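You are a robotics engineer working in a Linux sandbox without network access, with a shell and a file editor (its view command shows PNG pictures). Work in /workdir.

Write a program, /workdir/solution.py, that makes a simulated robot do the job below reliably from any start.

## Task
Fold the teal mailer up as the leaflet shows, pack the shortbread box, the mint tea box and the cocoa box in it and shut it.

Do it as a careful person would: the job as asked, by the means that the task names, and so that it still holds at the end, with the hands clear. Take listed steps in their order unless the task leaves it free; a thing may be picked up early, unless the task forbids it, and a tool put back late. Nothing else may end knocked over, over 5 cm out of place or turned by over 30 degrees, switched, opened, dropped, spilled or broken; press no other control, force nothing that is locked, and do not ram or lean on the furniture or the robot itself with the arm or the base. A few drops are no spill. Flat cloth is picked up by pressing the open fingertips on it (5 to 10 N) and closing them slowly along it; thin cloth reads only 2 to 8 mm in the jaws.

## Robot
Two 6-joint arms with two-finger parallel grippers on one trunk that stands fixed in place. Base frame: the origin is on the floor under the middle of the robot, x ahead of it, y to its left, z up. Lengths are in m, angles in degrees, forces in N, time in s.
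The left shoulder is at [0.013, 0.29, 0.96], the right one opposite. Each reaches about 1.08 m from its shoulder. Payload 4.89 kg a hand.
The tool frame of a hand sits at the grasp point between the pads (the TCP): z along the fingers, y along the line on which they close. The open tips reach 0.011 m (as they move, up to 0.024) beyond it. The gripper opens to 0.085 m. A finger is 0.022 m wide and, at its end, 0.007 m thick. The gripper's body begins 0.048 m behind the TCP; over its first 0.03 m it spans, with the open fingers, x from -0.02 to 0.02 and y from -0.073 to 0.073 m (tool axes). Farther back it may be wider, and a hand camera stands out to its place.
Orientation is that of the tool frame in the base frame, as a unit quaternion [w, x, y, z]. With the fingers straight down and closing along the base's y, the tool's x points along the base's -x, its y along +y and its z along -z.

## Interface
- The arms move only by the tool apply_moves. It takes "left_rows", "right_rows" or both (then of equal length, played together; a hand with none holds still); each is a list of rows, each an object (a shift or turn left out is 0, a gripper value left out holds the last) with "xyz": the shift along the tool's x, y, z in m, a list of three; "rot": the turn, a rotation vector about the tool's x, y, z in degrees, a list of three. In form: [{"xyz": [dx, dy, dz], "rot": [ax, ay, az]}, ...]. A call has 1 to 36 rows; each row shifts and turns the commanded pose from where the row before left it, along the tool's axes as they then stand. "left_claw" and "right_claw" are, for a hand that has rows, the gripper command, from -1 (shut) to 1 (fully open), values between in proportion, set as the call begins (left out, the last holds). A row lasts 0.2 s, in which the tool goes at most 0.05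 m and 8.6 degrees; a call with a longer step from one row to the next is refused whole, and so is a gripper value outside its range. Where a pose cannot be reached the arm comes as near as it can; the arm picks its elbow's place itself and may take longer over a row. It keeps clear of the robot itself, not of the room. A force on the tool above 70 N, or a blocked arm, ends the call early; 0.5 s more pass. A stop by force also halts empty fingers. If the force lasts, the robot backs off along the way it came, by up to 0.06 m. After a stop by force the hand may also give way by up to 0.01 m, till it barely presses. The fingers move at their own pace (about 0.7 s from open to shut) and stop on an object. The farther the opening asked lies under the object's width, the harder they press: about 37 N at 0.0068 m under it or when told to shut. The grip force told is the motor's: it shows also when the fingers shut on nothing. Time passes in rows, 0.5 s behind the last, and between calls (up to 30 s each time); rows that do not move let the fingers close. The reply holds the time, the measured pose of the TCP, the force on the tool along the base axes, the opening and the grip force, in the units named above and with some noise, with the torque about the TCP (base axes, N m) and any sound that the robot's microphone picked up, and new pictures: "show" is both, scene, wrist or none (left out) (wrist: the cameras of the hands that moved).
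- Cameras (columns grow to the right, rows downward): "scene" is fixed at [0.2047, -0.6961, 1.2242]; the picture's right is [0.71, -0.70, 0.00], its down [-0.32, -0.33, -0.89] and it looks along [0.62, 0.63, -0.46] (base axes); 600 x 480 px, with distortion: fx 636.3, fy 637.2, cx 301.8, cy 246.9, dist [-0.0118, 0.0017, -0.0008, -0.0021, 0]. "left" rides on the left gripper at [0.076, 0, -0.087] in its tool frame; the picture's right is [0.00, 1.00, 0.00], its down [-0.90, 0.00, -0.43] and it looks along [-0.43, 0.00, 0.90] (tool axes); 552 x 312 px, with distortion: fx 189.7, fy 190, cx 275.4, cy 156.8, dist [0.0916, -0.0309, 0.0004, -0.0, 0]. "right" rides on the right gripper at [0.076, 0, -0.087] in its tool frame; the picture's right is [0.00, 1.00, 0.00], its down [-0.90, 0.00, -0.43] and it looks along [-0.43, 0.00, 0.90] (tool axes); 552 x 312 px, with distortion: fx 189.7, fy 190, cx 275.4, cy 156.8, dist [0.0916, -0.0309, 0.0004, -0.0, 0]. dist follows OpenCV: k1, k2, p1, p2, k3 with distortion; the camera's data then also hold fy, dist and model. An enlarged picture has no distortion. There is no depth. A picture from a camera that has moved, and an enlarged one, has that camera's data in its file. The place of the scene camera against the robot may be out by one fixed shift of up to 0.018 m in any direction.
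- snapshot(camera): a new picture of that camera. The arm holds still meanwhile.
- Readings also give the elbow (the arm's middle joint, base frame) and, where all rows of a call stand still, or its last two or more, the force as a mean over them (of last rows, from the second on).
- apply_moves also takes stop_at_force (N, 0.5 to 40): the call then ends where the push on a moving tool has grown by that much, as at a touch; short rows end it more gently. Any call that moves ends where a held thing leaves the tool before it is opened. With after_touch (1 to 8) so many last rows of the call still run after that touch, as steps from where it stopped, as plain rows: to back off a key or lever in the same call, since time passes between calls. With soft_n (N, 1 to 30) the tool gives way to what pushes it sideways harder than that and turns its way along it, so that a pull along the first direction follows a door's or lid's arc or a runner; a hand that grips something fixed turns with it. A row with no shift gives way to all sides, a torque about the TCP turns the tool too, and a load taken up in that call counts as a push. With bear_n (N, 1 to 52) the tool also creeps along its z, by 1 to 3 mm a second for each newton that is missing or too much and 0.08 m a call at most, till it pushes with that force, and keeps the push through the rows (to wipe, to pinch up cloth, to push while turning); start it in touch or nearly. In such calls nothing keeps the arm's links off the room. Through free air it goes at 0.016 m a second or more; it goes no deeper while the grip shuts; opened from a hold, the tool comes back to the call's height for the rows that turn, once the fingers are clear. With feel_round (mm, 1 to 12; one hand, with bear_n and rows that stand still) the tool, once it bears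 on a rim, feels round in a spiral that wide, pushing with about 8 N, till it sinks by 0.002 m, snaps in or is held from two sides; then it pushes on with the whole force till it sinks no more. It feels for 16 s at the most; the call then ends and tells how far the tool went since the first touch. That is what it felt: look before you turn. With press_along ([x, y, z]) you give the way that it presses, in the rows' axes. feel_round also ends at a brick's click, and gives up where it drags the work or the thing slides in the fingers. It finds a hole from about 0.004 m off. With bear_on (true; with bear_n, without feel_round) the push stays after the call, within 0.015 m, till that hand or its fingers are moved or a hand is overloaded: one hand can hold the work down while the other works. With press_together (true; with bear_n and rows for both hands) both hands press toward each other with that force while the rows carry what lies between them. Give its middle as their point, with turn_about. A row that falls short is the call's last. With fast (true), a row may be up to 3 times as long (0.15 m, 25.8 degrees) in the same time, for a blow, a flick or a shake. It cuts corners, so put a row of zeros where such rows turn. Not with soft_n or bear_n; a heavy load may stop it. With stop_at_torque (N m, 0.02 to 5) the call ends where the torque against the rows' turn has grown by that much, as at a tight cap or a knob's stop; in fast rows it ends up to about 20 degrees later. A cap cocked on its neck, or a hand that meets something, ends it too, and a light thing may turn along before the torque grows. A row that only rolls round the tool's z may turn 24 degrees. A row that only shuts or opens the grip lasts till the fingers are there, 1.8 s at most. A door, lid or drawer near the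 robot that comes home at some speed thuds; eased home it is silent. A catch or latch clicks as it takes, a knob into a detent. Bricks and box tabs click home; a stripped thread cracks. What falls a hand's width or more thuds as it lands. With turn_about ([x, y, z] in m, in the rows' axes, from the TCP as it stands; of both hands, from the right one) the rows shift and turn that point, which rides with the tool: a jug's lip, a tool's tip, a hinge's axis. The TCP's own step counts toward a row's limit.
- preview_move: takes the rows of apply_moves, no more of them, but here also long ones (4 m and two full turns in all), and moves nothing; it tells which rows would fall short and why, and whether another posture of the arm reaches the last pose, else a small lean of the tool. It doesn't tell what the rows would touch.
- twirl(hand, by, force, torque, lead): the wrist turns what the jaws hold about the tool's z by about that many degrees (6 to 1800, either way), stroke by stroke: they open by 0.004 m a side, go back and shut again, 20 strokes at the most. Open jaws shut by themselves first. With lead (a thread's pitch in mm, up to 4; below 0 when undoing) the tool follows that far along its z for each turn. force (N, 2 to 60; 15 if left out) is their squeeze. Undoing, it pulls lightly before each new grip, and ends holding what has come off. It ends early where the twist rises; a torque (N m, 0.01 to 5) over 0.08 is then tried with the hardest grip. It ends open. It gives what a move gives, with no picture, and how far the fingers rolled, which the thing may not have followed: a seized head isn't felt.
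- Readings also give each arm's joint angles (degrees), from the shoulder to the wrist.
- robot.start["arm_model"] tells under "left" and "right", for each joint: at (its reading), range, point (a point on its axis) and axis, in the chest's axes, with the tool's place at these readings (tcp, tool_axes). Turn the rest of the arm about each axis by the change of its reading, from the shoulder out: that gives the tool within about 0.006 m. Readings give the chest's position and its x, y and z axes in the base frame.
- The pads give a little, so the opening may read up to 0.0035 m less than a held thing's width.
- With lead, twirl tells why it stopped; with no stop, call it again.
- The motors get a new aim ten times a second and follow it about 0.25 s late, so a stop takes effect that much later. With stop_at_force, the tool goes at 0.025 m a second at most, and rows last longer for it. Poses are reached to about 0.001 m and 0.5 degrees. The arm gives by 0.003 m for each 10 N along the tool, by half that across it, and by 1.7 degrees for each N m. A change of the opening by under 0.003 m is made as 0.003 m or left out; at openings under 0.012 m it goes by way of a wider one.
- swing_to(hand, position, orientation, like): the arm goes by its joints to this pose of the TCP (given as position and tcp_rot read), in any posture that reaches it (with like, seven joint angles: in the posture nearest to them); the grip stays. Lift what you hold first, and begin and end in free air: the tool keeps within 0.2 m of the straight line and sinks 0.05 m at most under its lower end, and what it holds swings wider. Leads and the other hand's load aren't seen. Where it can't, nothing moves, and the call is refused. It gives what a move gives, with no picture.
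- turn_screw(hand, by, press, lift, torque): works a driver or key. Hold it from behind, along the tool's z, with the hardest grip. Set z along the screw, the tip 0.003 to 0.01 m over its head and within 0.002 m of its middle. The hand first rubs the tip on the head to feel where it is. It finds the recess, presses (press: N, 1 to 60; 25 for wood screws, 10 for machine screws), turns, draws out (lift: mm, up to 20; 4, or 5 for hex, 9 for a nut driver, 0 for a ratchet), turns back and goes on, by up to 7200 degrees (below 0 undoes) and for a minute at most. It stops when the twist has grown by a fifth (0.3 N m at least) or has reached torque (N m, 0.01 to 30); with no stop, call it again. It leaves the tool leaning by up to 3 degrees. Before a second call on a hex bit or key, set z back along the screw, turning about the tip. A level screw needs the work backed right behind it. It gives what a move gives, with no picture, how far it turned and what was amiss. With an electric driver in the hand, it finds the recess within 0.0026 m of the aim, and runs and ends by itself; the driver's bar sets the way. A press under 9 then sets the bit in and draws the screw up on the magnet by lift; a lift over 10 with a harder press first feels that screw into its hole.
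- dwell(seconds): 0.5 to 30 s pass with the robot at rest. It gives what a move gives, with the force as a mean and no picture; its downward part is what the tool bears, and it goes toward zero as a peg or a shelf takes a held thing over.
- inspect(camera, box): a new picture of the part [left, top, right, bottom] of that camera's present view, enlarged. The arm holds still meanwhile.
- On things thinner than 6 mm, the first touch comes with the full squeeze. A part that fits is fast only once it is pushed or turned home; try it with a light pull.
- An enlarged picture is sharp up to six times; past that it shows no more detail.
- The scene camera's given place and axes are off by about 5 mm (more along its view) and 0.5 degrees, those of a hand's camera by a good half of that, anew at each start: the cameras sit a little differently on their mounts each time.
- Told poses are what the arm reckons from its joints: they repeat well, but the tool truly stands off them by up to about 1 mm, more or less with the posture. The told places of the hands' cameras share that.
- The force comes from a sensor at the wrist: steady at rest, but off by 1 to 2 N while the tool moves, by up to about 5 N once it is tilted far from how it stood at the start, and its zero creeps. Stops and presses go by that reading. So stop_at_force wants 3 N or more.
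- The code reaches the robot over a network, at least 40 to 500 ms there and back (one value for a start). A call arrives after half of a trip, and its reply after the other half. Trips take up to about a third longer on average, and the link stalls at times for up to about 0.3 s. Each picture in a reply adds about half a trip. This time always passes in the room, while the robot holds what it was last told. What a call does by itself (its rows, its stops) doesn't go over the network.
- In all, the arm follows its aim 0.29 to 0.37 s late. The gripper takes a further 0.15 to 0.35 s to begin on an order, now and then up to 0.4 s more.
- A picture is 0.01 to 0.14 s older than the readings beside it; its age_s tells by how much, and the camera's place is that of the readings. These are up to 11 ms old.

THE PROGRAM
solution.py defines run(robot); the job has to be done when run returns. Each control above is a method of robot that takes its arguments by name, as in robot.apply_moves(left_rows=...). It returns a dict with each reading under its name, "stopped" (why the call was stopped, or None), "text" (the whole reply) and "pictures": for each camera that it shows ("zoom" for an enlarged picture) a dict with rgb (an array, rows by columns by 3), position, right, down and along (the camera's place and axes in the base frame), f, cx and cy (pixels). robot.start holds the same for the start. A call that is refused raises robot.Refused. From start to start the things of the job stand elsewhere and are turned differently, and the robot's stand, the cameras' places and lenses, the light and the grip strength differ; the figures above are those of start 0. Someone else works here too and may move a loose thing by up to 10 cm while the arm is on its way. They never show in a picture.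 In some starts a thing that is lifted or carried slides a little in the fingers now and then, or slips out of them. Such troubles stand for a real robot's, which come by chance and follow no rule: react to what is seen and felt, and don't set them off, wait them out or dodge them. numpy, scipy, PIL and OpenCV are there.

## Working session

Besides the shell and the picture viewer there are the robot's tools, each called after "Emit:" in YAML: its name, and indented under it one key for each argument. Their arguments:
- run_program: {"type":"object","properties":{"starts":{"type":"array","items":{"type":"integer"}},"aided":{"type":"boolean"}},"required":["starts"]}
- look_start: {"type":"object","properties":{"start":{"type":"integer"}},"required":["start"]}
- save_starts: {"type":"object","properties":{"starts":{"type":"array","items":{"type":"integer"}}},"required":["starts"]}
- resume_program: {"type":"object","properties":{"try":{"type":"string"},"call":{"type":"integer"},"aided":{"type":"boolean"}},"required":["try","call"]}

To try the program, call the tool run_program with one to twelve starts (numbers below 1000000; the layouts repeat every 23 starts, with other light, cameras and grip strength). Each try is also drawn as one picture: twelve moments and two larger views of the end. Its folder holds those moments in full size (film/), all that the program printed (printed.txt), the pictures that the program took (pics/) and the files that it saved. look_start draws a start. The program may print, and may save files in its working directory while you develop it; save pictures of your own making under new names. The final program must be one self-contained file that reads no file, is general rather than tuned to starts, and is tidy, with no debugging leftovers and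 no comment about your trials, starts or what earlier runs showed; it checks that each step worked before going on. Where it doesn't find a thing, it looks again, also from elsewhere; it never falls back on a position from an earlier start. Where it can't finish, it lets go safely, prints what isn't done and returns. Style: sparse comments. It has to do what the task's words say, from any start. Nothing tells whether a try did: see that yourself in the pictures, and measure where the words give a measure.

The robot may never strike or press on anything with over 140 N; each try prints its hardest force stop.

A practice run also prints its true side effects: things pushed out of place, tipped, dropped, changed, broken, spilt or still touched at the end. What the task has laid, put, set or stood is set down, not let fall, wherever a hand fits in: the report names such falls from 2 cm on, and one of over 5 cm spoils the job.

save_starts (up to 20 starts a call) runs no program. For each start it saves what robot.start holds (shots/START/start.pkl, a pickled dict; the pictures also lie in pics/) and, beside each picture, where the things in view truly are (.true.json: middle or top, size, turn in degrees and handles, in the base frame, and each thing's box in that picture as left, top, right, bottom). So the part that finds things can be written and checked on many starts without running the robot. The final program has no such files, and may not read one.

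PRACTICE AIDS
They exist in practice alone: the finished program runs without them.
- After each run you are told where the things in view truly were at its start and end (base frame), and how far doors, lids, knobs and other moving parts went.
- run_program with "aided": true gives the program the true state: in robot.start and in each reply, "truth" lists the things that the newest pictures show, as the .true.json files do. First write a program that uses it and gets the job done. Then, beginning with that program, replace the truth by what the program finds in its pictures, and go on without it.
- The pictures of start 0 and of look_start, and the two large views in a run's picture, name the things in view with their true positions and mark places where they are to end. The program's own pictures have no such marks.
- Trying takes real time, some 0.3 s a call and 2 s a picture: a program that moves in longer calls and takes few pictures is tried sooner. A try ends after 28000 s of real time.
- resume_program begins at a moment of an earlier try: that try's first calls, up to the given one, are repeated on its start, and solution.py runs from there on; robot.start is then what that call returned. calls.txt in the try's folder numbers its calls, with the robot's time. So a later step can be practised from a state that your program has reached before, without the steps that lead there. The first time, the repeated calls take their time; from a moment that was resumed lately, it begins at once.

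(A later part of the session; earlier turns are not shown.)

```bash
cd /workdir; cat dev/see.py dev/eyes.py
```

```text
# ---------------------------------------------------------------- seeing

CELL = 4.0
GRID = np.stack(np.meshgrid(np.arange(280, 1320, CELL), np.arange(-780, 620, CELL), indexing='ij'), -1)
OPEN_FINGER = np.array([(0, 165), (270, 165), (215, 80), (135, 48), (92, 16), (56, 16), (56, 60), (70, 112), (0, 112)])
MOUNT_SPREAD = np.array([3, 3, 3, 0.35, 0.35, 0.35])


def cell_of(points):
    return (np.asarray(points)[..., :2] - GRID[0, 0]) / CELL


def lookup(image, uv):
    uv = np.nan_to_num(uv, nan=-9).astype(np.float32)
    return cv2.remap(image.astype(np.float32), uv.reshape(len(uv), -1, 2), None, cv2.INTER_LINEAR).reshape(uv.shape[:-1])


def filled(size, polygons):
    image = np.zeros(size, np.uint8)
    for polygon in polygons:
        polygon = polygon[np.isfinite(polygon).all(1)]
        if len(polygon) > 2:
            cv2.fillPoly(image, [np.round(np.clip(polygon, -5000, 5000) * 16).astype(np.int32)], 1, shift=4)
    return image


class View:
    """A hand camera's picture. The mount is that camera's offset from its told pose, shared by all its pictures."""

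    def __init__(self, picture, mount):
        self.lens, self.mount = picture, mount
        self.told = pose(np.asarray(picture['position']) * 1000, np.column_stack([picture[axis] for axis in ('right', 'down', 'along')]))
        rgb = np.asarray(picture['rgb'], np.float32)
        hue, saturation, value = cv2.split(cv2.cvtColor(rgb / 255, cv2.COLOR_RGB2HSV))

        def hues(middle, spread, least=0.28, darkest=0.2):
            return (np.abs(wrap(hue - middle)) < spread) & (saturation > least) & (value > darkest)

        self.seen = filled(hue.shape, [OPEN_FINGER * (side, 1) + (picture['cx'], picture['cy']) for side in NAME]) == 0
        self.seen[:2] = self.seen[-2:] = self.seen[:, :2] = self.seen[:, -2:] = False
        self.mask = {'teal': hues(175, 32, darkest=0.11), 'wood': hues(36, 17), 'shortbread': hues(0, 13, 0.4),
                     'mint tea': hues(103, 38, 0.3), 'cocoa': hues(295, 42, 0.22, 0.15)}
        self.greenness = rgb @ np.float32([-0.57, 1, -0.43]) / 50

    def camera(self):
        return self.told @ pose(self.mount[:3], turn(self.mount[3:], 1))

    def project(self, points):
        local = apply(np.linalg.inv(self.camera()), points)
        x, y = np.moveaxis(local[..., :2] / np.where(local[..., 2:] > 10, local[..., 2:], np.nan), -1, 0)
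        k1, k2, p1, p2, k3 = self.lens.get('dist', np.zeros(5))
        r2 = np.minimum(x * x + y * y, 3.2)
        scale = 1 + k1 * r2 + k2 * r2 ** 2 + k3 * r2 ** 3
        return np.stack([self.lens['cx'] + self.lens['f'] * (x * scale + 2 * p1 * x * y + p2 * (r2 + 2 * x * x)),
                         self.lens['cy'] + self.lens.get('fy', self.lens['f']) * (y * scale + 2 * p2 * x * y + p1 * (r2 + 2 * y * y))], -1)

    def overhead(self, image, height=0.0):
        """The image laid out on the grid, as if everything in it were at that height."""
        return lookup(image * self.seen, self.project(np.dstack([GRID, np.full(GRID.shape[:2], TABLE_Z + height)])))

    def solid(self, colour):
        return self.mask[colour] if colour not in BOXES else ~self.mask['wood'] & ~self.mask['teal']

    def edges(self, shape, reach):
        """Pairs outline points on the shape's silhouette with the nearby edge: indices, edge points, normals, number tried."""
        drawn = [self.project(face) for face in shape.faces(self.told[:3, 3])]
        uv = np.vstack(drawn[:shape.clear])
        tangent = np.vstack([np.roll(face, -1, 0) - np.roll(face, 1, 0) for face in drawn[:shape.clear]])
        normal = tangent[:, ::-1] * (1, -1) / (np.linalg.norm(tangent, axis=1, keepdims=True) + 1e-9)
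        body = filled(self.seen.shape, drawn)
        ahead, behind = (lookup(body, uv + normal * d) for d in (2, -2))
        normal *= np.sign(behind - ahead)[:, None]
        steps = np.arange(-reach - 2, reach + 2.1, 0.5)
        lines = uv[:, None] + normal[:, None] * steps[:, None]
        tried = np.flatnonzero((np.abs(behind - ahead) > 0.9) & (lookup(self.seen, lines).min(1) > 0.9))
        if not len(tried):
            return tried, uv[tried], normal[tried], 0
        solid = lookup(self.solid(shape.colour), lines[tried])
        level = lookup(self.greenness, lines[tried]) if shape.colour == 'teal' else solid
        drop = (level[:, 2:-6] - level[:, 6:-2]) * (solid[:, :-8] > 0.5) * (solid[:, 8:] < 0.5)
        best = np.argmax(drop / (1 + (steps[4:-4] / reach) ** 2), 1)
        near = best[:, None] + np.arange(8)
        slope = np.maximum(np.take_along_axis(level[:, :-1] - level[:, 1:], near, 1), 0) ** 2
        offset = (slope * (steps[near] + 0.25)).sum(1) / (slope.sum(1) + 1e-9)
        found = drop.max(1) > 0.2
        index = tried[found]
        return index, uv[index] + normal[index] * offset[found, None], normal[index], len(tried)


def search(shape, views, yaws, span):
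    """Moves the shape to where its shadows from the cameras cover most of its colour and least of the background."""
    evidence = [view.overhead(np.where(view.mask[shape.colour], 1.0, np.where(view.solid(shape.colour), 0.5, -0.7))) for view in views]
    border, best, start = int(span / CELL), (-np.inf,), shape.values[:3].copy()
    for yaw in yaws:
        shape.values[2], score = start[2] + yaw, 0
        for view, image in zip(views, evidence):
            eye = view.camera()[:3, 3]
            cast = [cell_of(eye + (face - eye) * (eye[2] - TABLE_Z) / np.maximum(eye[2] - face[:, 2:], 20))[:, ::-1] for face in shape.faces(eye)]
            shadow = filled(image.shape, cast) + 2 * filled(image.shape, cast[:shape.clear])
            left, top, width, height = cv2.boundingRect(shadow)
            if width:
                window = np.pad(image, border)[top:top + height + 2 * border, left:left + width + 2 * border]
                score = score + cv2.matchTemplate(window, shadow[top:top + height, left:left + width].astype(np.float32), cv2.TM_CCORR)
        if np.ndim(score) and score.max() > best[0]:
            best = (score.max(), *((np.array(np.unravel_index(score.argmax(), score.shape)) - border) * CELL), yaw)
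    shape.values[:3] = start + (best[1:] or 0)


def fit(shape, views, mounts=(), reaches=(7, 4, 2.5, 2)):
    """Fits the shape, and any camera mounts given, to the edges seen. Returns the share of its outline that matches."""
    count = len(shape.values)
    prior = np.r_[shape.values, np.zeros(6 * len(mounts))]
    spread = np.r_[20, 20, 10, np.full(count - 3, 4.0), np.tile(MOUNT_SPREAD / 3, len(mounts))]

    def errors(values):
        shape.values = values[:count].copy()
        for mount, part in zip(mounts, values[count:].reshape(-1, 6)):
            mount[:] = part
        misses = [((view.project(np.vstack(shape.faces(view.told[:3, 3]))[index]) - points) * normals).sum(1)
                  for view, (index, points, normals, _) in zip(views, pairs)]
        return np.nan_to_num(np.concatenate(misses))

    values = np.concatenate([shape.values, *mounts])
    for reach in reaches:
        pairs = [view.edges(shape, reach) for view in views]
        for _ in range(3):
            miss = errors(values)
            slopes = np.column_stack([(errors(values + step) - miss) / 0.05 for step in np.eye(len(values)) * 0.05])
            weighted = slopes.T / (1 + (miss / (reach / 3)) ** 2) ** 2
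            values = values - np.linalg.solve(weighted @ slopes + np.diag(spread ** -2), weighted @ miss + (values - prior) / spread ** 2)
        miss = errors(values)
    return (np.abs(miss) < 1.2).sum() / max(sum(pair[3] for pair in pairs), 30)


def densest(views, colour, height, size):
    """Where most of a colour is seen within a square of that size, or None."""
    window = (int(size / CELL),) * 2
    amount, seen = (cv2.blur(sum(view.overhead(image(view), height) for view in views), window) for image in (lambda v: v.mask[colour], lambda v: 1.0))
    share = amount / np.maximum(seen, 1)
    return GRID[np.unravel_index(share.argmax(), share.shape)] if share.max() > 0.12 else None


def find_blank(views):
    middle = densest(views, 'teal', CARD, 240)
    if middle is None:
        return None
    mailer = Mailer(*middle, 0)
    search(mailer, views, np.arange(-180, 180, 4), 160)
    return mailer


def find_box(name, views, near=None):
    """Tries the box on each of its faces, the usual one first."""
    middle = densest(views, name, 25, 48) if near is None else near
    if middle is None:
        return None
    length, width, height = BOXES[name]
    best, found = 0.45, None
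    for size, handicap in (((length, width, height), 0), ((length, height, width), 0.1), ((width, height, length), 0.1)):
        box = Box(name, size, *middle)
        search(box, views, np.arange(0, 180, 10), 48)
        quality = fit(box, views, reaches=(8, 5, 3, 2)) - handicap
        if quality > best:
            best, found = quality, box
            box.quality = quality
        if best > 0.75:
            break
    return found


def find_table_edge(views):
    """Returns the near edge as the line x = slope * y + offset."""
    points = []
    for view in views:
        wood, other = view.overhead(view.mask['wood']), view.overhead(~view.mask['wood'] & ~view.mask['teal'])
        for column in np.flatnonzero(np.abs(GRID[0, :, 1] + 50) < 400):
            row = np.argmax(cv2.blur(wood[:, column], (1, 5), anchor=(0, 0)) > 0.9)
            if row > 8 and other[row - 6:row - 3, column].min() > 0.9 and GRID[row, 0, 0] < view.told[0, 3] + 30:
                points.append((GRID[0, column, 1], GRID[row, 0, 0] + CELL * (2.5 - wood[row - 3:row + 3, column].sum())))
    if len(points) < 40:
        return None
    y, x = np.transpose(points)
    return least_squares(lambda line: np.polyval(line, y) - x, [0, np.median(x)], loss='cauchy').x


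MIDDLE_Y = -40.0
TABLE_EDGE_Y = -34.0
HAND_CAMERA = np.array([76.0, 0, -87])


def gaze(eye, target):
    """Tool pose with the hand camera at eye and the target in clear view above the fingers."""
    dx, dy, dz = np.subtract(target, eye)
    heading = np.degrees(np.arctan2(dy, dx))
    R = hand(eye, np.degrees(np.arctan2(np.hypot(dx, dy), -dz)) - 17, heading, heading + 180)[:3, :3]
    return pose(eye - R @ HAND_CAMERA, R)


STANDBY = hand((230, -90, 170))
WATCH = [gaze((210, -170, 300), (0, 30, 40)), gaze((260, -90, 400), (0, 40, 40))]


class Eyes:
    """Keeps track of the mailer, the boxes and the free table."""

    def __init__(self, arms):
        self.arms = arms
        self.mounts = {side: np.zeros(6) for side in NAME}
        self.mailer, self.boxes = None, {}

    def look(self, paths):
        self.arms.go(paths, dict.fromkeys(paths, OPEN), rest=2)
        return [View(self.arms.robot.snapshot(camera=NAME[side])['pictures'][NAME[side]], self.mounts[side]) for side in paths]

    def overview(self, sides, attempt=0):
        out = 240 + 45 * attempt
        return [view for x, z in ((610, 320), (780, 280))
                for view in self.look({side: [hand((x, MIDDLE_Y - side * out, TABLE_Z + z), 12, 0, camera=180)] for side in sides})]

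    def survey(self):
        """Finds the blank and the table's edge. The blank's known outline also calibrates the two cameras."""
        for attempt in range(3):
            views = self.overview(NAME, attempt)
            self.mailer = find_blank(views)
            if self.mailer is None:
                continue
            x, y, _ = np.clip(apply(self.mailer.frame, (0, 50, 0)), (730, -160, 0), (770, 60, 0))
            views += self.look({side: [hand((x, y - side * 170, TABLE_Z + 210), camera=-90 * side)] for side in NAME})
            fit(self.mailer, views)
            quality, edge = fit(self.mailer, views, list(self.mounts.values())), find_table_edge(views)
            self.note('survey', quality, edge)
            if quality > 0.85 and edge is not None:
                break
        else:
            raise Failed('the flat mailer or the edge of the table was not found')
        yaw = -90 - np.degrees(np.arctan(edge[0]))
        self.station = flat_pose(np.polyval(edge, MIDDLE_Y), MIDDLE_Y, yaw, TABLE_Z) @ pose((0, -TABLE_EDGE_Y, 0))
        self.map_room(views)
        for name in BOXES:
            self.find(name, views)

    def map_room(self, views):
        """Maps the distance to the leaflet and the table's far and side edges. Walls may stand close, so the arms keep to the table."""
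        wood = np.max([view.overhead(view.mask['wood']) for view in views], 0) > 0.7
        table = GRID[0, wood.sum(0) > 30, 1]
        self.arms.y_range = (table.min() - 100, table.max() + 65)
        blank = filled(wood.shape, [cell_of(face)[:, ::-1] for face in self.mailer.faces(Z)]) > 0
        near = GRID[..., 0] < self.station[0, 3]
        blocked = cv2.morphologyEx((~wood & ~blank & ~near).astype(np.uint8), cv2.MORPH_OPEN, np.ones((15, 15), np.uint8))
        self.room_map = cv2.distanceTransform(1 - blocked, cv2.DIST_L2, 5) * CELL

    def room(self, points):
        return lookup(self.room_map, cell_of(np.atleast_2d(points))[:, ::-1])

    def find(self, name, views=()):
        box = find_box(name, views) if views else None
        for attempt in range(3):
            if box is None:
                box = find_box(name, self.overview(NAME, attempt))
        if box is None:
            raise Failed(f'the {name} box was not found')
        self.boxes[name] = box
        self.note(name)
        return box

    def locate(self):
        """Measures the mailer's place and crease angles."""
        expected = self.mailer.values.copy()
        for T in WATCH:
            views = self.look({side: [self.station @ mirrored(T, side)] for side in NAME})
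            for span, turned in ((0, 0), (140, 32)):
                self.mailer.values = expected.copy()
                if span:
                    search(self.mailer, views, np.arange(-turned, turned + 1, 4), span)
                quality = fit(self.mailer, views, reaches=(12, 7, 4, 2.5, 2))
                self.note('locate', quality)
                if quality > 0.7:
                    return views
        raise Failed('the mailer was not found where and how it should be')
```

```bash
cd /workdir; cat dev/port.py
```

```text
# ---------------------------------------------------------------- carrying

SQUEEZE = 2.5
PIVOT = np.array([0.0, 50, 0])
WORK_AREA = np.mgrid[-325:326:25, -50:326:25, 0:1].reshape(3, -1).T
TRAY_AREA = np.mgrid[-170:171:20, -80:161:20, 0:1].reshape(3, -1).T
SLOT_X = 47.0
NOOKS = {'front': (145, -60.3, FRONT), 'back': (145, 60.3, BACK), 'flap': (77.5, 232.2, BACK)}


def gripper_points(width):
    tip, half = tip_reach(width), width / 2
    corners = [(11, half + y, tip - z) for y in (0, 13) for z in (0, 12, 24, 36)] + [(14, half + 31, tip - 41), (15, 74, -70), (53, 20, -83)]
    return np.array([(a * x, b * y, z) for x, y, z in corners for a in (-1, 1) for b in (-1, 1)] + [(97, y, z) for y in (-14, 14) for z in (-83, -115)])


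def side_of(box):
    return RIGHT if box.values[1] < MIDDLE_Y else LEFT


def packing_grip(box):
    """Shallow, so that the knuckles stay above the rim. The short box goes in last and is held by its ends."""
    return dict(axes=[0 if box.colour == 'cocoa' else 1], tilts=[0], depth=box.size[2] - 19)


class Porter:
    def __init__(self, arms, eyes):
        self.arms, self.eyes = arms, eyes

    def clearance(self, T, width, name):
        """How far the gripper stays from the table, the other boxes and the leaflet, which leans back."""
        points = apply(T, gripper_points(width))
        height = points[:, 2] - TABLE_Z
        gaps = [height + 8, self.eyes.room(points) + 0.3 * height - 10]
        for other in self.eyes.boxes.values():
            if other.colour != name:
                outside = np.abs(apply(np.linalg.inv(other.frame), points) - Z * other.size / 2) - other.size / 2
                gaps.append(outside.max(1))
        return np.min(gaps)

    def grasps(self, box, axes=(1, 0), tilts=(0, 12, 24, 36, -12, -24, -36, -48), depth=24.0):
        """Reachable, clear grips as (pose in the box's frame, width), best first. The jaws close along one of the axes."""
        found = []
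        for axis in axes:
            width = box.size[axis]
            for camera in (90 * (1 - axis), 90 * (1 - axis) + 180):
                for tilt in tilts:
                    G = hand((0, 0, box.size[2] - depth + 11 * abs(sin(tilt))), tilt, camera + 180, camera, width)
                    G[:2, 3] = 0
                    T, side = box.frame @ G, side_of(box)
                    path = [shifted(T, dx=12), shifted(T, dz=45), *between(self.eyes.station @ mirrored(STANDBY, side), withdrawn(T, 85))]
                    clear = min(self.clearance(withdrawn(T, by), min(width + 22, OPEN), box.colour) for by in (0, 25, 85))
                    if clear > 2 and self.arms.reaches(side, path):
                        found.append((abs(tilt) + 25 * (width > 50) + 40 * (width > 76) + T[0, 0] * 10 - 4 * min(clear, 12), G, width))
        return [grasp[1:] for grasp in sorted(found, key=lambda grasp: grasp[0])]

    def pick(self, name, **choice):
        """Looks at the box from just above, then grips it gently. Returns the hand, its pose in the box's frame and the width."""
        for _ in range(6):
            box = self.eyes.boxes[name]
            side, options = side_of(box), self.grasps(box, **choice)
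            if not options:
                return None
            G, width = options[0]
            hover = withdrawn(box.frame @ G, 85)
            seen = find_box(name, self.eyes.look({side: self.way(side, hover)}), box.values[:2])
            if seen is None:
                self.eyes.find(name)
                continue
            seen.values[2] = box.values[2] + wrap(seen.values[2] - box.values[2], 180)
            self.eyes.boxes[name] = seen
            self.eyes.note(name)
            if max(apart(seen.frame, box.frame)) > 8 or (seen.size != box.size).any():
                continue
            T = seen.frame @ G
            self.arms.go({side: [withdrawn(T, 45)]}, {side: min(width + 22, OPEN)}, rest=1)
            if not self.arms.move({side: [T]}, stop_at_force=8):
                self.arms.grip(side, width - SQUEEZE)
                self.eyes.peek(side)
                self.eyes.note('gripped', self.arms.width(side), self.arms.read(side, 'grasp_force'))
                if self.arms.holds(side):
                    return side, G, width
            self.release(side, width + 22)
        raise Failed(f'the {name} box could not be gripped')

    def way(self, side, T):
        """The straight way to a pose, or by way of the standby pose where the wrist cannot turn that way round."""
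        return [T] if self.arms.reaches(side, between(self.arms.aim[side], T)) else [self.eyes.station @ mirrored(STANDBY, side), T]

    def carry(self, side, name, T, then):
        """Carries the held box low over the table to T and on. Where it gets lost, looks for it and returns False."""
        start = self.arms.aim[side]
        others = [box.values[:2] for box in self.eyes.boxes.values() if box.colour != name]
        lift = 18 if cdist(np.linspace(start, T, 30)[:, :2, 3], others).min() > 105 else 44
        stopped = self.arms.move({side: [shifted(start, dz=lift), shifted(T, dz=lift), *then]}, step=20)
        self.eyes.note('carried', self.arms.width(side), self.arms.read(side, 'grasp_force'), self.arms.force(side), self.arms.reply['stopped'])
        if not stopped and self.arms.holds(side):
            return True
        self.release(side, OPEN, 60)
        self.eyes.find(name)
        return False

    def set_down(self, side, T):
        """Lowers the held box until it stands. Returns how much too high that was."""
        self.arms.move({side: [shifted(T, dz=-4)]}, step=2, stop_at_force=4)
        self.eyes.note('set down', self.arms.aim[side][2, 3] - T[2, 3], self.arms.width(side), self.arms.read(side, 'grasp_force'))
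        return self.arms.aim[side][2, 3] - T[2, 3]

    def release(self, side, width, by=70):
        self.arms.grip(side, min(width, OPEN))
        self.arms.go({side: [withdrawn(self.arms.aim[side], by)]})

    def free_spots(self, box, busy):
        """The box moved to each place that is out of the way and within easy reach, nearest first."""
        side, others = side_of(box), [other.values[:2] for other in self.eyes.boxes.values() if other is not box]
        spots = apply(self.eyes.station, np.mgrid[380:541:20, 40:281:20, 0:1].reshape(3, -1).T * (side, 1, 1))[:, :2]
        spare = np.min([cdist(spots, busy).min(1) - 70, cdist(spots, others).min(1) - 125, self.eyes.room(spots) - 65], 0)
        cost = 0.3 * np.linalg.norm(spots - box.values[:2], axis=1) - 3 * np.minimum(spare, 10)
        return [Box(box.colour, box.size, *spots[i], box.values[2] + yaw) for i in np.argsort(cost) if spare[i] > -15 for yaw in (0, 45, -45)]

    def put_aside(self, name, busy):
        for _ in range(5):
            box = self.eyes.boxes[name]
            if cdist(box.footprint(), busy).min() > 20 and self.grasps(box, **packing_grip(box)):
                return
            held = self.pick(name)
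            if held is None:
                raise Failed(f'the {name} box is out of reach')
            side, G, width = held
            box, start = self.eyes.boxes[name], self.arms.aim[side]
            for spot in self.free_spots(box, busy):
                T = spot.frame @ G
                if self.arms.reaches(side, [*between(shifted(start, dz=45), shifted(T, dz=45)), T, withdrawn(T, 85)]) \
                        and self.clearance(T, width + 22, name) > 8 and self.grasps(spot, **packing_grip(spot)):
                    break
            else:
                self.release(side, width + 22)
                raise Failed(f'there is no room to put the {name} box aside')
            if self.carry(side, name, T, [shifted(T, dz=14)]):
                self.set_down(side, T)
                spot.values[:2] = (self.arms.aim[side] @ np.linalg.inv(G))[:2, 3]
                self.eyes.boxes[name] = spot
                self.release(side, width + 22, 85)
        raise Failed(f'the {name} box could not be put aside')

    # ------------------------------------------------------------ the flat blank

    def route(self):
        """Poses of the blank: clear of the leaflet first, then round, then out to the table's edge."""
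        start, goal = (T @ pose(PIVOT) for T in (self.eyes.mailer.frame, self.eyes.station))
        stops = [start, goal]
        if apart(start, goal)[1] > 8:
            stops[1:1] = [pose(shifted(goal, dx=25)[:3, 3], T[:3, :3]) for T in stops]
        poses = [start]
        for A, B in zip(stops, stops[1:]):
            count = int(max(np.divide(apart(A, B), (12, 3)))) + 1
            poses += [blend(A, B, (k + 1) / count) for k in range(count)]
        return [T @ pose(-PIVOT) for T in poses]

    def clear_way(self):
        busy = np.vstack([apply(T, BLANK[::5] * 1.04) for T in self.route()] + [apply(self.eyes.station, WORK_AREA)])[:, :2]
        for name in sorted(BOXES, key=lambda name: self.eyes.boxes[name].values[0]):
            self.put_aside(name, busy)

    def cages(self, route):
        """Pairs of fingers in opposite nooks of the blank, each with the number of poses of the route that it can follow."""
        def finger(side, nook, half):
            x, y, end = NOOKS[nook]
            camera = 90 * round((-135 * side - yaw_of(route[0]) - np.clip(turned / 2, -50, 50)) / 90)
            size = (7, 11) if camera % 180 else (11, 7)
            return lambda gap, z: hand((half * (x + gap + size[0]), y + end * (gap + size[1]), z), camera=camera)

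        turned = wrap(yaw_of(route[-1]) - yaw_of(route[0]))
        for half, far, side in product(NAME, ('back', 'flap'), NAME):
            fingers = {side: finger(side, 'front', half), -side: finger(-side, far, -half)}
            count = 0
            for T in route:
                right, left = (T @ fingers[side](12, 0) for side in (RIGHT, LEFT))
                if not (self.arms.reaches(RIGHT, [right, shifted(right, dz=80)]) and self.arms.reaches(LEFT, [left, shifted(left, dz=80)]) and arm_gap(right, left) > 150
                        and left[1, 3] - right[1, 3] > 170 and self.eyes.room([right[:3, 3], left[:3, 3]]).min() > 25):
                    break
                count += 1
            yield count + 0.5 * (far == 'back') + 0.25 * (half * turned > 0), fingers

    def slide_blank(self):
        """Two shut grippers cage the blank by its edges and slide it, square, over the table's edge."""
        for _ in range(8):
            off = np.linalg.inv(self.eyes.station) @ self.eyes.mailer.frame
            if abs(off[0, 3]) < 12 and abs(off[1, 3]) + 3 * abs(yaw_of(off)) < 5:
                return
            self.clear_way()
            route = self.route()
            count, fingers = max(self.cages(route), key=lambda cage: cage[0])
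            if count < 2:
                raise Failed('the flat mailer cannot be reached with both hands')
            route = route[:int(count)]
            self.eyes.note('cage', count, len(self.route()))
            self.arms.go({side: self.way(side, route[0] @ f(9, 80))[-2:] for side, f in fingers.items()}, dict.fromkeys(NAME, SHUT))
            self.arms.go({side: [route[0] @ f(9, 15)] for side, f in fingers.items()})
            self.arms.move({side: [route[0] @ f(9, -2.5)] for side, f in fingers.items()}, step=3, rest=1, stop_at_force=16)
            felt = {side: self.arms.measured(side)[2, 3] - tip_reach(SHUT) - TABLE_Z for side in NAME}
            self.eyes.note('felt', felt, self.arms.force(RIGHT), self.arms.force(LEFT))
            if max(felt.values()) < 1.7:
                self.arms.move({side: [T @ f(1.3, max(felt[side], -1) - 0.5) for T in route] for side, f in fingers.items()}, stop_at_force=15)
                self.eyes.note('slid', self.arms.force(RIGHT), self.arms.force(LEFT), self.arms.reply['stopped'])
                T = self.arms.aim[RIGHT] @ np.linalg.inv(fingers[RIGHT](1.3, 0))
                self.eyes.mailer.values[:3] = *T[:2, 3], yaw_of(T)
            self.arms.go({side: [self.eyes.mailer.frame @ f(5, z) for z in (4, 80)] for side, f in fingers.items()})
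            self.eyes.locate()
        raise Failed("the flat mailer could not be brought to the table's edge")

    # ------------------------------------------------------------ packing

    def pack(self, name, slot):
        """Stands the box in the left (-1), middle (0) or right (+1) slot of the tray."""
        for _ in range(4):
            self.put_aside(name, apply(self.eyes.mailer.frame, TRAY_AREA)[:, :2])
            held = self.pick(name, **packing_grip(self.eyes.boxes[name]))
            if held is None:
                continue
            side, G, width = held
            frame = self.eyes.mailer.frame
            toward = -Y if slot else side * X
            yaw = max((90, -90), key=lambda yaw: (turn(Z, yaw) @ G[:3, 0]) @ toward)

            def at(x, y, z):
                return frame @ flat_pose(x, y, yaw, z) @ G

            x, y = (SLOT_X * slot, 2) if slot else (0, -8)
            over = RIM_Z + 14
            if not self.carry(side, name, at(side * 190, -28, 0), [at(side * 150, -28, over), at(0.75 * x, -28, over), at(0.75 * x, y - 4, over)]):
                continue
            self.eyes.peek(side)
            blocked = self.arms.move({side: [at(0.75 * x, y, 42), at(0.75 * x, y, CARD + 10), at(x, y, CARD + 8)]}, step=4, stop_at_force=5)
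            self.eyes.note('lowered', blocked, self.arms.force(side))
            self.set_down(side, at(x, y, CARD))
            self.arms.grip(side, width + (4 if slot else 10))
            self.arms.go({side: [shifted(self.arms.aim[side], dz=25), at(0.75 * x, y - 6, 45), at(0.75 * x, -28, over), frame @ mirrored(STANDBY, side)]}, step=20)
            self.eyes.boxes[name].values[:] = *at(x, y, 0)[:2, 3], yaw_of(frame) + 90
            return
        raise Failed(f'the {name} box could not be packed')
```

```bash
cd /workdir; cat dev/fold.py dev/shut.py
```

```text
# ---------------------------------------------------------------- folding



def arc(start, end, step=12):
    return np.linspace(start, end, int(np.ceil(abs(end - start) / step)) + 1)


class Folder:
    def __init__(self, arms, eyes):
        self.arms, self.eyes = arms, eyes

    def placed(self, side, path):
        return [self.eyes.mailer.frame @ mirrored(T, side) for T in path]

    def go(self, side, path, width=None, **options):
        self.arms.go({side: self.placed(side, path)}, None if width is None else {side: width}, **options)

    def both(self, right, left, widths=None, **options):
        self.arms.go({RIGHT: self.placed(RIGHT, right), LEFT: self.placed(LEFT, left)}, widths, **options)

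    def hold(self, side, T, width, force=30, via=()):
        self.go(side, [*(via or [shifted(T, dz=70)]), shifted(T, dz=6)], width)
        self.go(side, [shifted(T, dz=-2)], step=4)
        self.arms.bear(side, force)

    def back_wall(self, over=169):
        """Pressing the overhanging front down tips the lid up, so that a finger fits under it and swings the wall over."""
        def holder(y, z, tilt=60):
            return hand((0, y, z), tilt, 90, width=OPEN, corner=(11, 0))

        def lifter(angle, x=62.0, radius=190.0):
            heading, tilt = np.interp(angle, [20, 80], [178, 225]), np.interp(angle, [15, 110], [60, 45])
            return hand((x, WALL_Y + radius * cos(angle), 1.5 + radius * sin(angle)), tilt, heading, camera=heading + np.interp(angle, [40, 80], [90, 0]))

        self.both([shifted(lifter(4, 130), dz=70), lifter(4, 130)], [holder(-85, 70, 35), holder(-85, 8, 35)], {RIGHT: SHUT, LEFT: OPEN})
        self.go(LEFT, [holder(-85, -11, 35)], step=5)
        self.note('seesaw')
        self.go(RIGHT, [lifter(4)], step=20)
        self.go(LEFT, [holder(-85, 14, 35), holder(-45, 22, 45), holder(-18, 22), holder(-18, 1)], step=10)
        self.arms.bear(LEFT, 35)
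        self.note('held')
        self.go(RIGHT, [lifter(a) for a in arc(4, 30)], step=15)
        self.note('back 30')
        self.go(RIGHT, [lifter(a) for a in arc(30, 92)], step=15)
        self.note('back up')
        self.go(RIGHT, [lifter(90, 10, 48)] + [lifter(a, 10, 48) for a in arc(90, over - 7)], step=10)
        self.arms.dwell(4)
        self.note('back over')
        away = shifted(lifter(90, 10, 48), dy=45, dz=10)
        self.go(RIGHT, [lifter(a, 10, 48) for a in arc(over - 7, 90)] + [away], step=15)
        self.both([shifted(away, dx=210, dy=15, dz=30), shifted(lifter(20, 240, 105), dy=-120, dz=120), STANDBY], [holder(-30, 40), holder(-40, 80, 30)])
        self.note('back')

    def front_wall(self, over=173):
        def pusher(angle):
            radius, corner = np.interp(angle, [135, 170], [46, 41]), np.interp(angle, [100, 135], [-11, 11])
            return hand((60, -WALL_Y - radius * cos(angle), 1.5 + radius * sin(angle)), 38, 98, corner=(corner, 0))

        self.hold(LEFT, hand((30, 10, CARD), 12, 90, width=OPEN, corner=(11, 0)), OPEN, 48)
        start = pusher(-28)
        self.go(RIGHT, [shifted(start, dy=-35, dz=110), shifted(start, dy=-35), start], SHUT)
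        self.go(RIGHT, [pusher(a) for a in arc(-28, over - 4)], step=8)
        self.arms.dwell(4)
        self.note('front over')
        self.go(RIGHT, [pusher(a) for a in arc(over - 4, 66)] + [shifted(pusher(66), dy=-30, dz=70), STANDBY], step=20)
        self.note('front')

    def ear(self, side, end, over=168):
        """Swings the front (end -1) or back (end +1) ear in, pushing low so that its wall stays up."""
        def pusher(angle):
            along, behind = np.array([cos(angle), -end * sin(angle)]), np.array([sin(angle), end * cos(angle)])
            point = (EAR_X, end * (WALL_Y + 0.5)) + 40 * along + 11 * behind
            heading = 180 + end * np.interp(angle, [60, 150], [0, -15])
            return hand((*point, 11.5), 50, heading, camera=heading + 90)

        start = shifted(pusher(0), dx=-8, dy=end * 48, dz=3)
        self.go(side, [shifted(start, dx=70, dz=90), shifted(start, dx=70, dz=15), start], SHUT)
        self.go(side, [pusher(a) for a in arc(0, over)], step=8)
        self.arms.dwell(1.5)
        self.note('ear over')
        self.go(side, [pusher(a) for a in arc(over, 80)] + [shifted(pusher(80), dx=70, dz=80)], step=20)
        self.note('ear')

    def straighten(self, side, end):
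        """Folding the ears leans their wall outward; a push from outside stands it up again."""
        def pusher(x, out):
            return hand((x, end * (WALL_Y + 12 + out), 30), 50, 180, camera=270)

        self.go(side, [shifted(pusher(150, 35), dz=70), pusher(150, 35), pusher(62, 30)], SHUT)
        self.go(side, [pusher(62, -1.5)], step=6, rest=3)
        self.note('straight')
        self.go(side, [pusher(62, 30), pusher(150, 35), shifted(pusher(150, 35), dz=70)])

    def lift(self, side, hinge, radius, top):
        """Lifts a side flap about the crease at X = hinge, where it overhangs the table."""
        def lifter(angle):
            return hand((hinge + radius * cos(angle) + 8 * sin(angle), -48, 1.5 + radius * sin(angle) - 8 * cos(angle)), 40, np.interp(angle, [70, 130], [110, 130]), corner=(-11, 0))

        start = shifted(lifter(0), dz=-14)
        self.go(side, [shifted(start, dy=-30, dz=110), shifted(start, dy=-30), start], SHUT)
        self.go(side, [lifter(a) for a in arc(0, top)], step=5)
        self.arms.dwell(2)
        self.note('lift over')
        self.go(side, [lifter(a) for a in arc(top, 15)] + [shifted(lifter(15), dy=-28), shifted(lifter(15), dx=20, dy=-28, dz=100)], step=20)
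        self.note('lift')

    def crease_top(self, side):
        T = hand((-116, 0, CARD), 28, 180, camera=0, corner=(11, 0))
        self.hold(-side, T, SHUT, 45, via=[shifted(T, dx=-25, dz=90), shifted(T, dx=-25, dz=8)])
        self.lift(side, TOP_X, 24, 132)
        self.let_go(-side)

    def crease_wall(self, side):
        self.hold_floor(-side, 40)
        self.lift(side, SIDE_X, 45, 70)

    def roll_side(self, side):
        """The outer finger stands the wall up, the inner one curls the flap over it, and the jaws press the tabs home."""
        def jaws(x, z, tilt, width=50.0):
            return hand((x, 0, z), tilt, 180, width=width, corner=(0, -width / 2))

        start = jaws(205, 14, 50)
        self.go(side, [shifted(start, dx=20, dz=110), start], 50)
        self.note('under')
        self.go(side, [jaws(165, 22, 50), jaws(130, 38, 50), jaws(95, 48, 50)], step=8)
        self.note('up')
        self.go(side, [jaws(95, 48, tilt) for tilt in arc(50, 0)], step=5)
        self.note('topped')
        for width, z in ((46, 33), (35, 28), (35, 11), (24, 11)):
            self.go(side, [jaws(95, z, 0, width)], width, step=3)
        self.note('low')
        for width in (14, 10.5):
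            self.go(side, [jaws(95, 11, 0, width)], width, step=3, rest=4)
            self.note('closing')
        self.go(side, [jaws(95, 11, 0, 11)], SHUT, step=3, rest=4)
        self.note('squeezed')
        self.go(side, [jaws(95, 12, 8, 12), jaws(95, -1, 8, 12)], step=2)
        self.note('down')
        self.go(side, [jaws(95, 2, 0, 11)], step=2)
        self.arms.bear(side, 20)
        self.note('held')

    def seat(self, side):
        self.hold(side, hand((89.7, -20, 62)), SHUT, 35)
        self.note('seated')

    def push_back(self, side, by=45):
        """Slides the finished tray wholly onto the table."""
        T = hand((0, -72, 22), 25, 90, width=OPEN, corner=(-11, 0))
        self.go(side, [shifted(T, dy=-15, dz=100), T], OPEN)
        self.go(side, [shifted(T, dy=by + 12)], step=6)
        self.go(side, [shifted(T, dy=by - 5), shifted(T, dx=60, dy=-10, dz=110), STANDBY])
        self.eyes.mailer.values[:2] = apply(self.eyes.mailer.frame, (0, by, 0))[:2]

    def hold_floor(self, side, force=30):
        self.hold(side, hand((25, 0, CARD), 25, 180, camera=0, width=20, corner=(11, 0)), 20, force)

    def let_go(self, side, width=None):
        if width:
            self.arms.grip(side, width)
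        self.arms.go({side: [shifted(self.arms.aim[side], dz=90), *self.placed(side, [STANDBY])]})


    # ------------------------------------------------------------ lid

    def wing(self, side, lean, gap=15.0):
        """The front finger swings the wing round from behind; the jaws then press it against the lid."""
        lid = pose((0, WALL_Y, LID_Z), turn(-X, lean))

        def jaws(x, y, width=48.0):
            return lid @ hand((x, y, 50), 68, 180, camera=180, width=width, corner=(0, FRONT * width / 2))

        def pusher(angle):
            return jaws(WING_X + 40 * cos(angle) + 3 * sin(angle), 9 * cos(angle) - 40 * sin(angle))

        start = shifted(pusher(0), dy=20, dz=-6)
        self.go(side, [shifted(start, dx=60, dy=-60, dz=80), shifted(start, dx=50, dz=10), start], 48)
        self.go(side, [pusher(a) for a in arc(0, 90)], step=8)
        self.note('wing 90')
        self.go(side, [jaws(66, -37), jaws(50, -30)], step=8)
        self.note('wing in')
        self.go(side, [jaws(48, 1.5 - gap, gap)], gap, step=4)
        self.arms.dwell(5)
        self.note('wing over')
        self.arms.grip(side, 68)
        self.go(side, [jaws(50, -57, 68)], step=8)
        self.go(side, [jaws(130, -57, 68), shifted(jaws(150, -57, 68), dy=-50, dz=50), STANDBY], step=25)
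        self.note('wing')

    def tuck_flap(self, side, lean, back=38, by=100):
        """The half-open jaws, as a fork, lean the lid back and twist the flap over."""
        def fork(lean, angle=0.0, twist=0.0, width=18.0, offset=7.0):
            hinge = pose((0, WALL_Y, LID_Z), turn(-X, lean)) @ pose((0, 0, LID_LENGTH), turn(X, angle))
            edge = pose((0, 1.5 + offset, 52), turn(X, twist))
            return hinge @ edge @ hand((40, 0, -20), 45, 180, camera=180, width=width, corner=(0, -FRONT * width / 2))

        start = fork(lean, width=60, offset=28)
        self.go(side, [withdrawn(start, 60), start], 60, step=25)
        self.go(side, [fork(lean)], 18, rest=3)
        self.note('flap forked')
        self.go(side, [fork(np.interp(a, [0, 80], [lean, back]), a, np.interp(a, [50, 100], [27, 12]), offset=0) for a in arc(0, by)], step=5)
        self.arms.dwell(1)
        self.note('flap over')
        self.go(side, [fork(np.interp(a, [55, by], [20, back]), a, offset=np.interp(a, [55, 80], [7, 0])) for a in arc(by, 55)], step=6)
        self.arms.grip(side, 45)
        self.go(side, [withdrawn(fork(20, 55), 60), STANDBY])
        self.note('flap')

    def hold_tray(self, side):
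        self.hold(side, hand((30, -28, CARD), 15, 90, width=20, corner=(11, 0)), 20)

    def hold_rim(self, side, force=25):
        self.hold(side, hand((95.5, -15, 62), 20, 180, camera=0, width=20), 20, force)

    def shut(self, side, lean, x=15.0):
        """Swings the lid down until the wings are in, then steers the flap in with one finger on it and one on the lid."""
        def on_lid(opening, along):
            return np.array([x, WALL_Y - along * cos(opening) + 1.5 * sin(opening), LID_Z + along * sin(opening) + 1.5 * cos(opening)])

        def pusher(opening):
            return hand(on_lid(opening, 98), camera=0, width=width, corner=(0, -FRONT * (width / 2 + 7)))

        def straddle(opening, flap, reach=45.0):
            along = LID_LENGTH + 1.5 * np.tan(np.radians(flap / 2)) + reach * cos(flap) - np.sqrt(width ** 2 - (reach * sin(flap)) ** 2)
            return presser(opening, along, np.degrees(np.arcsin(reach * sin(flap) / width)) - opening)

        def presser(opening, along, tilt):
            return hand(on_lid(opening, along), tilt, 90, camera=0, width=width, corner=(0, FRONT * width / 2))

        width = 64.0
        start = shifted(pusher(90 + lean), dy=18)
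        self.go(side, [shifted(start, dx=100, dy=-100, dz=90), shifted(start, dz=90), start], width)
        self.go(side, [pusher(a) for a in arc(90 + lean, 60)], step=10)
        self.note('lid 60')
        self.go(side, [pusher(a) for a in arc(60, 42)], step=10)
        self.note('lid 42')
        self.go(side, [pusher(a) for a in arc(42, 68)] + [shifted(pusher(68), dy=10, dz=45), withdrawn(straddle(62, 56), 30)], step=15)
        self.note('lid off')
        self.go(side, [straddle(62, 56), straddle(52, 56), straddle(44, 60), straddle(37, 75), straddle(33, 90), straddle(32, 100), straddle(32, 110)], step=5)
        self.note('wedged')
        self.go(side, [straddle(28, 110), straddle(24, 109, 42)], step=3)
        self.note('entered')
        self.go(side, [presser(18, 62, 6), presser(9, 64, -1), presser(0, 64, -8)], step=4)
        self.note('down')
        self.arms.dwell(5)
        self.go(side, [presser(20, 64, -8), shifted(presser(20, 64, -8), dz=40)], step=5)
        self.note('released')
```

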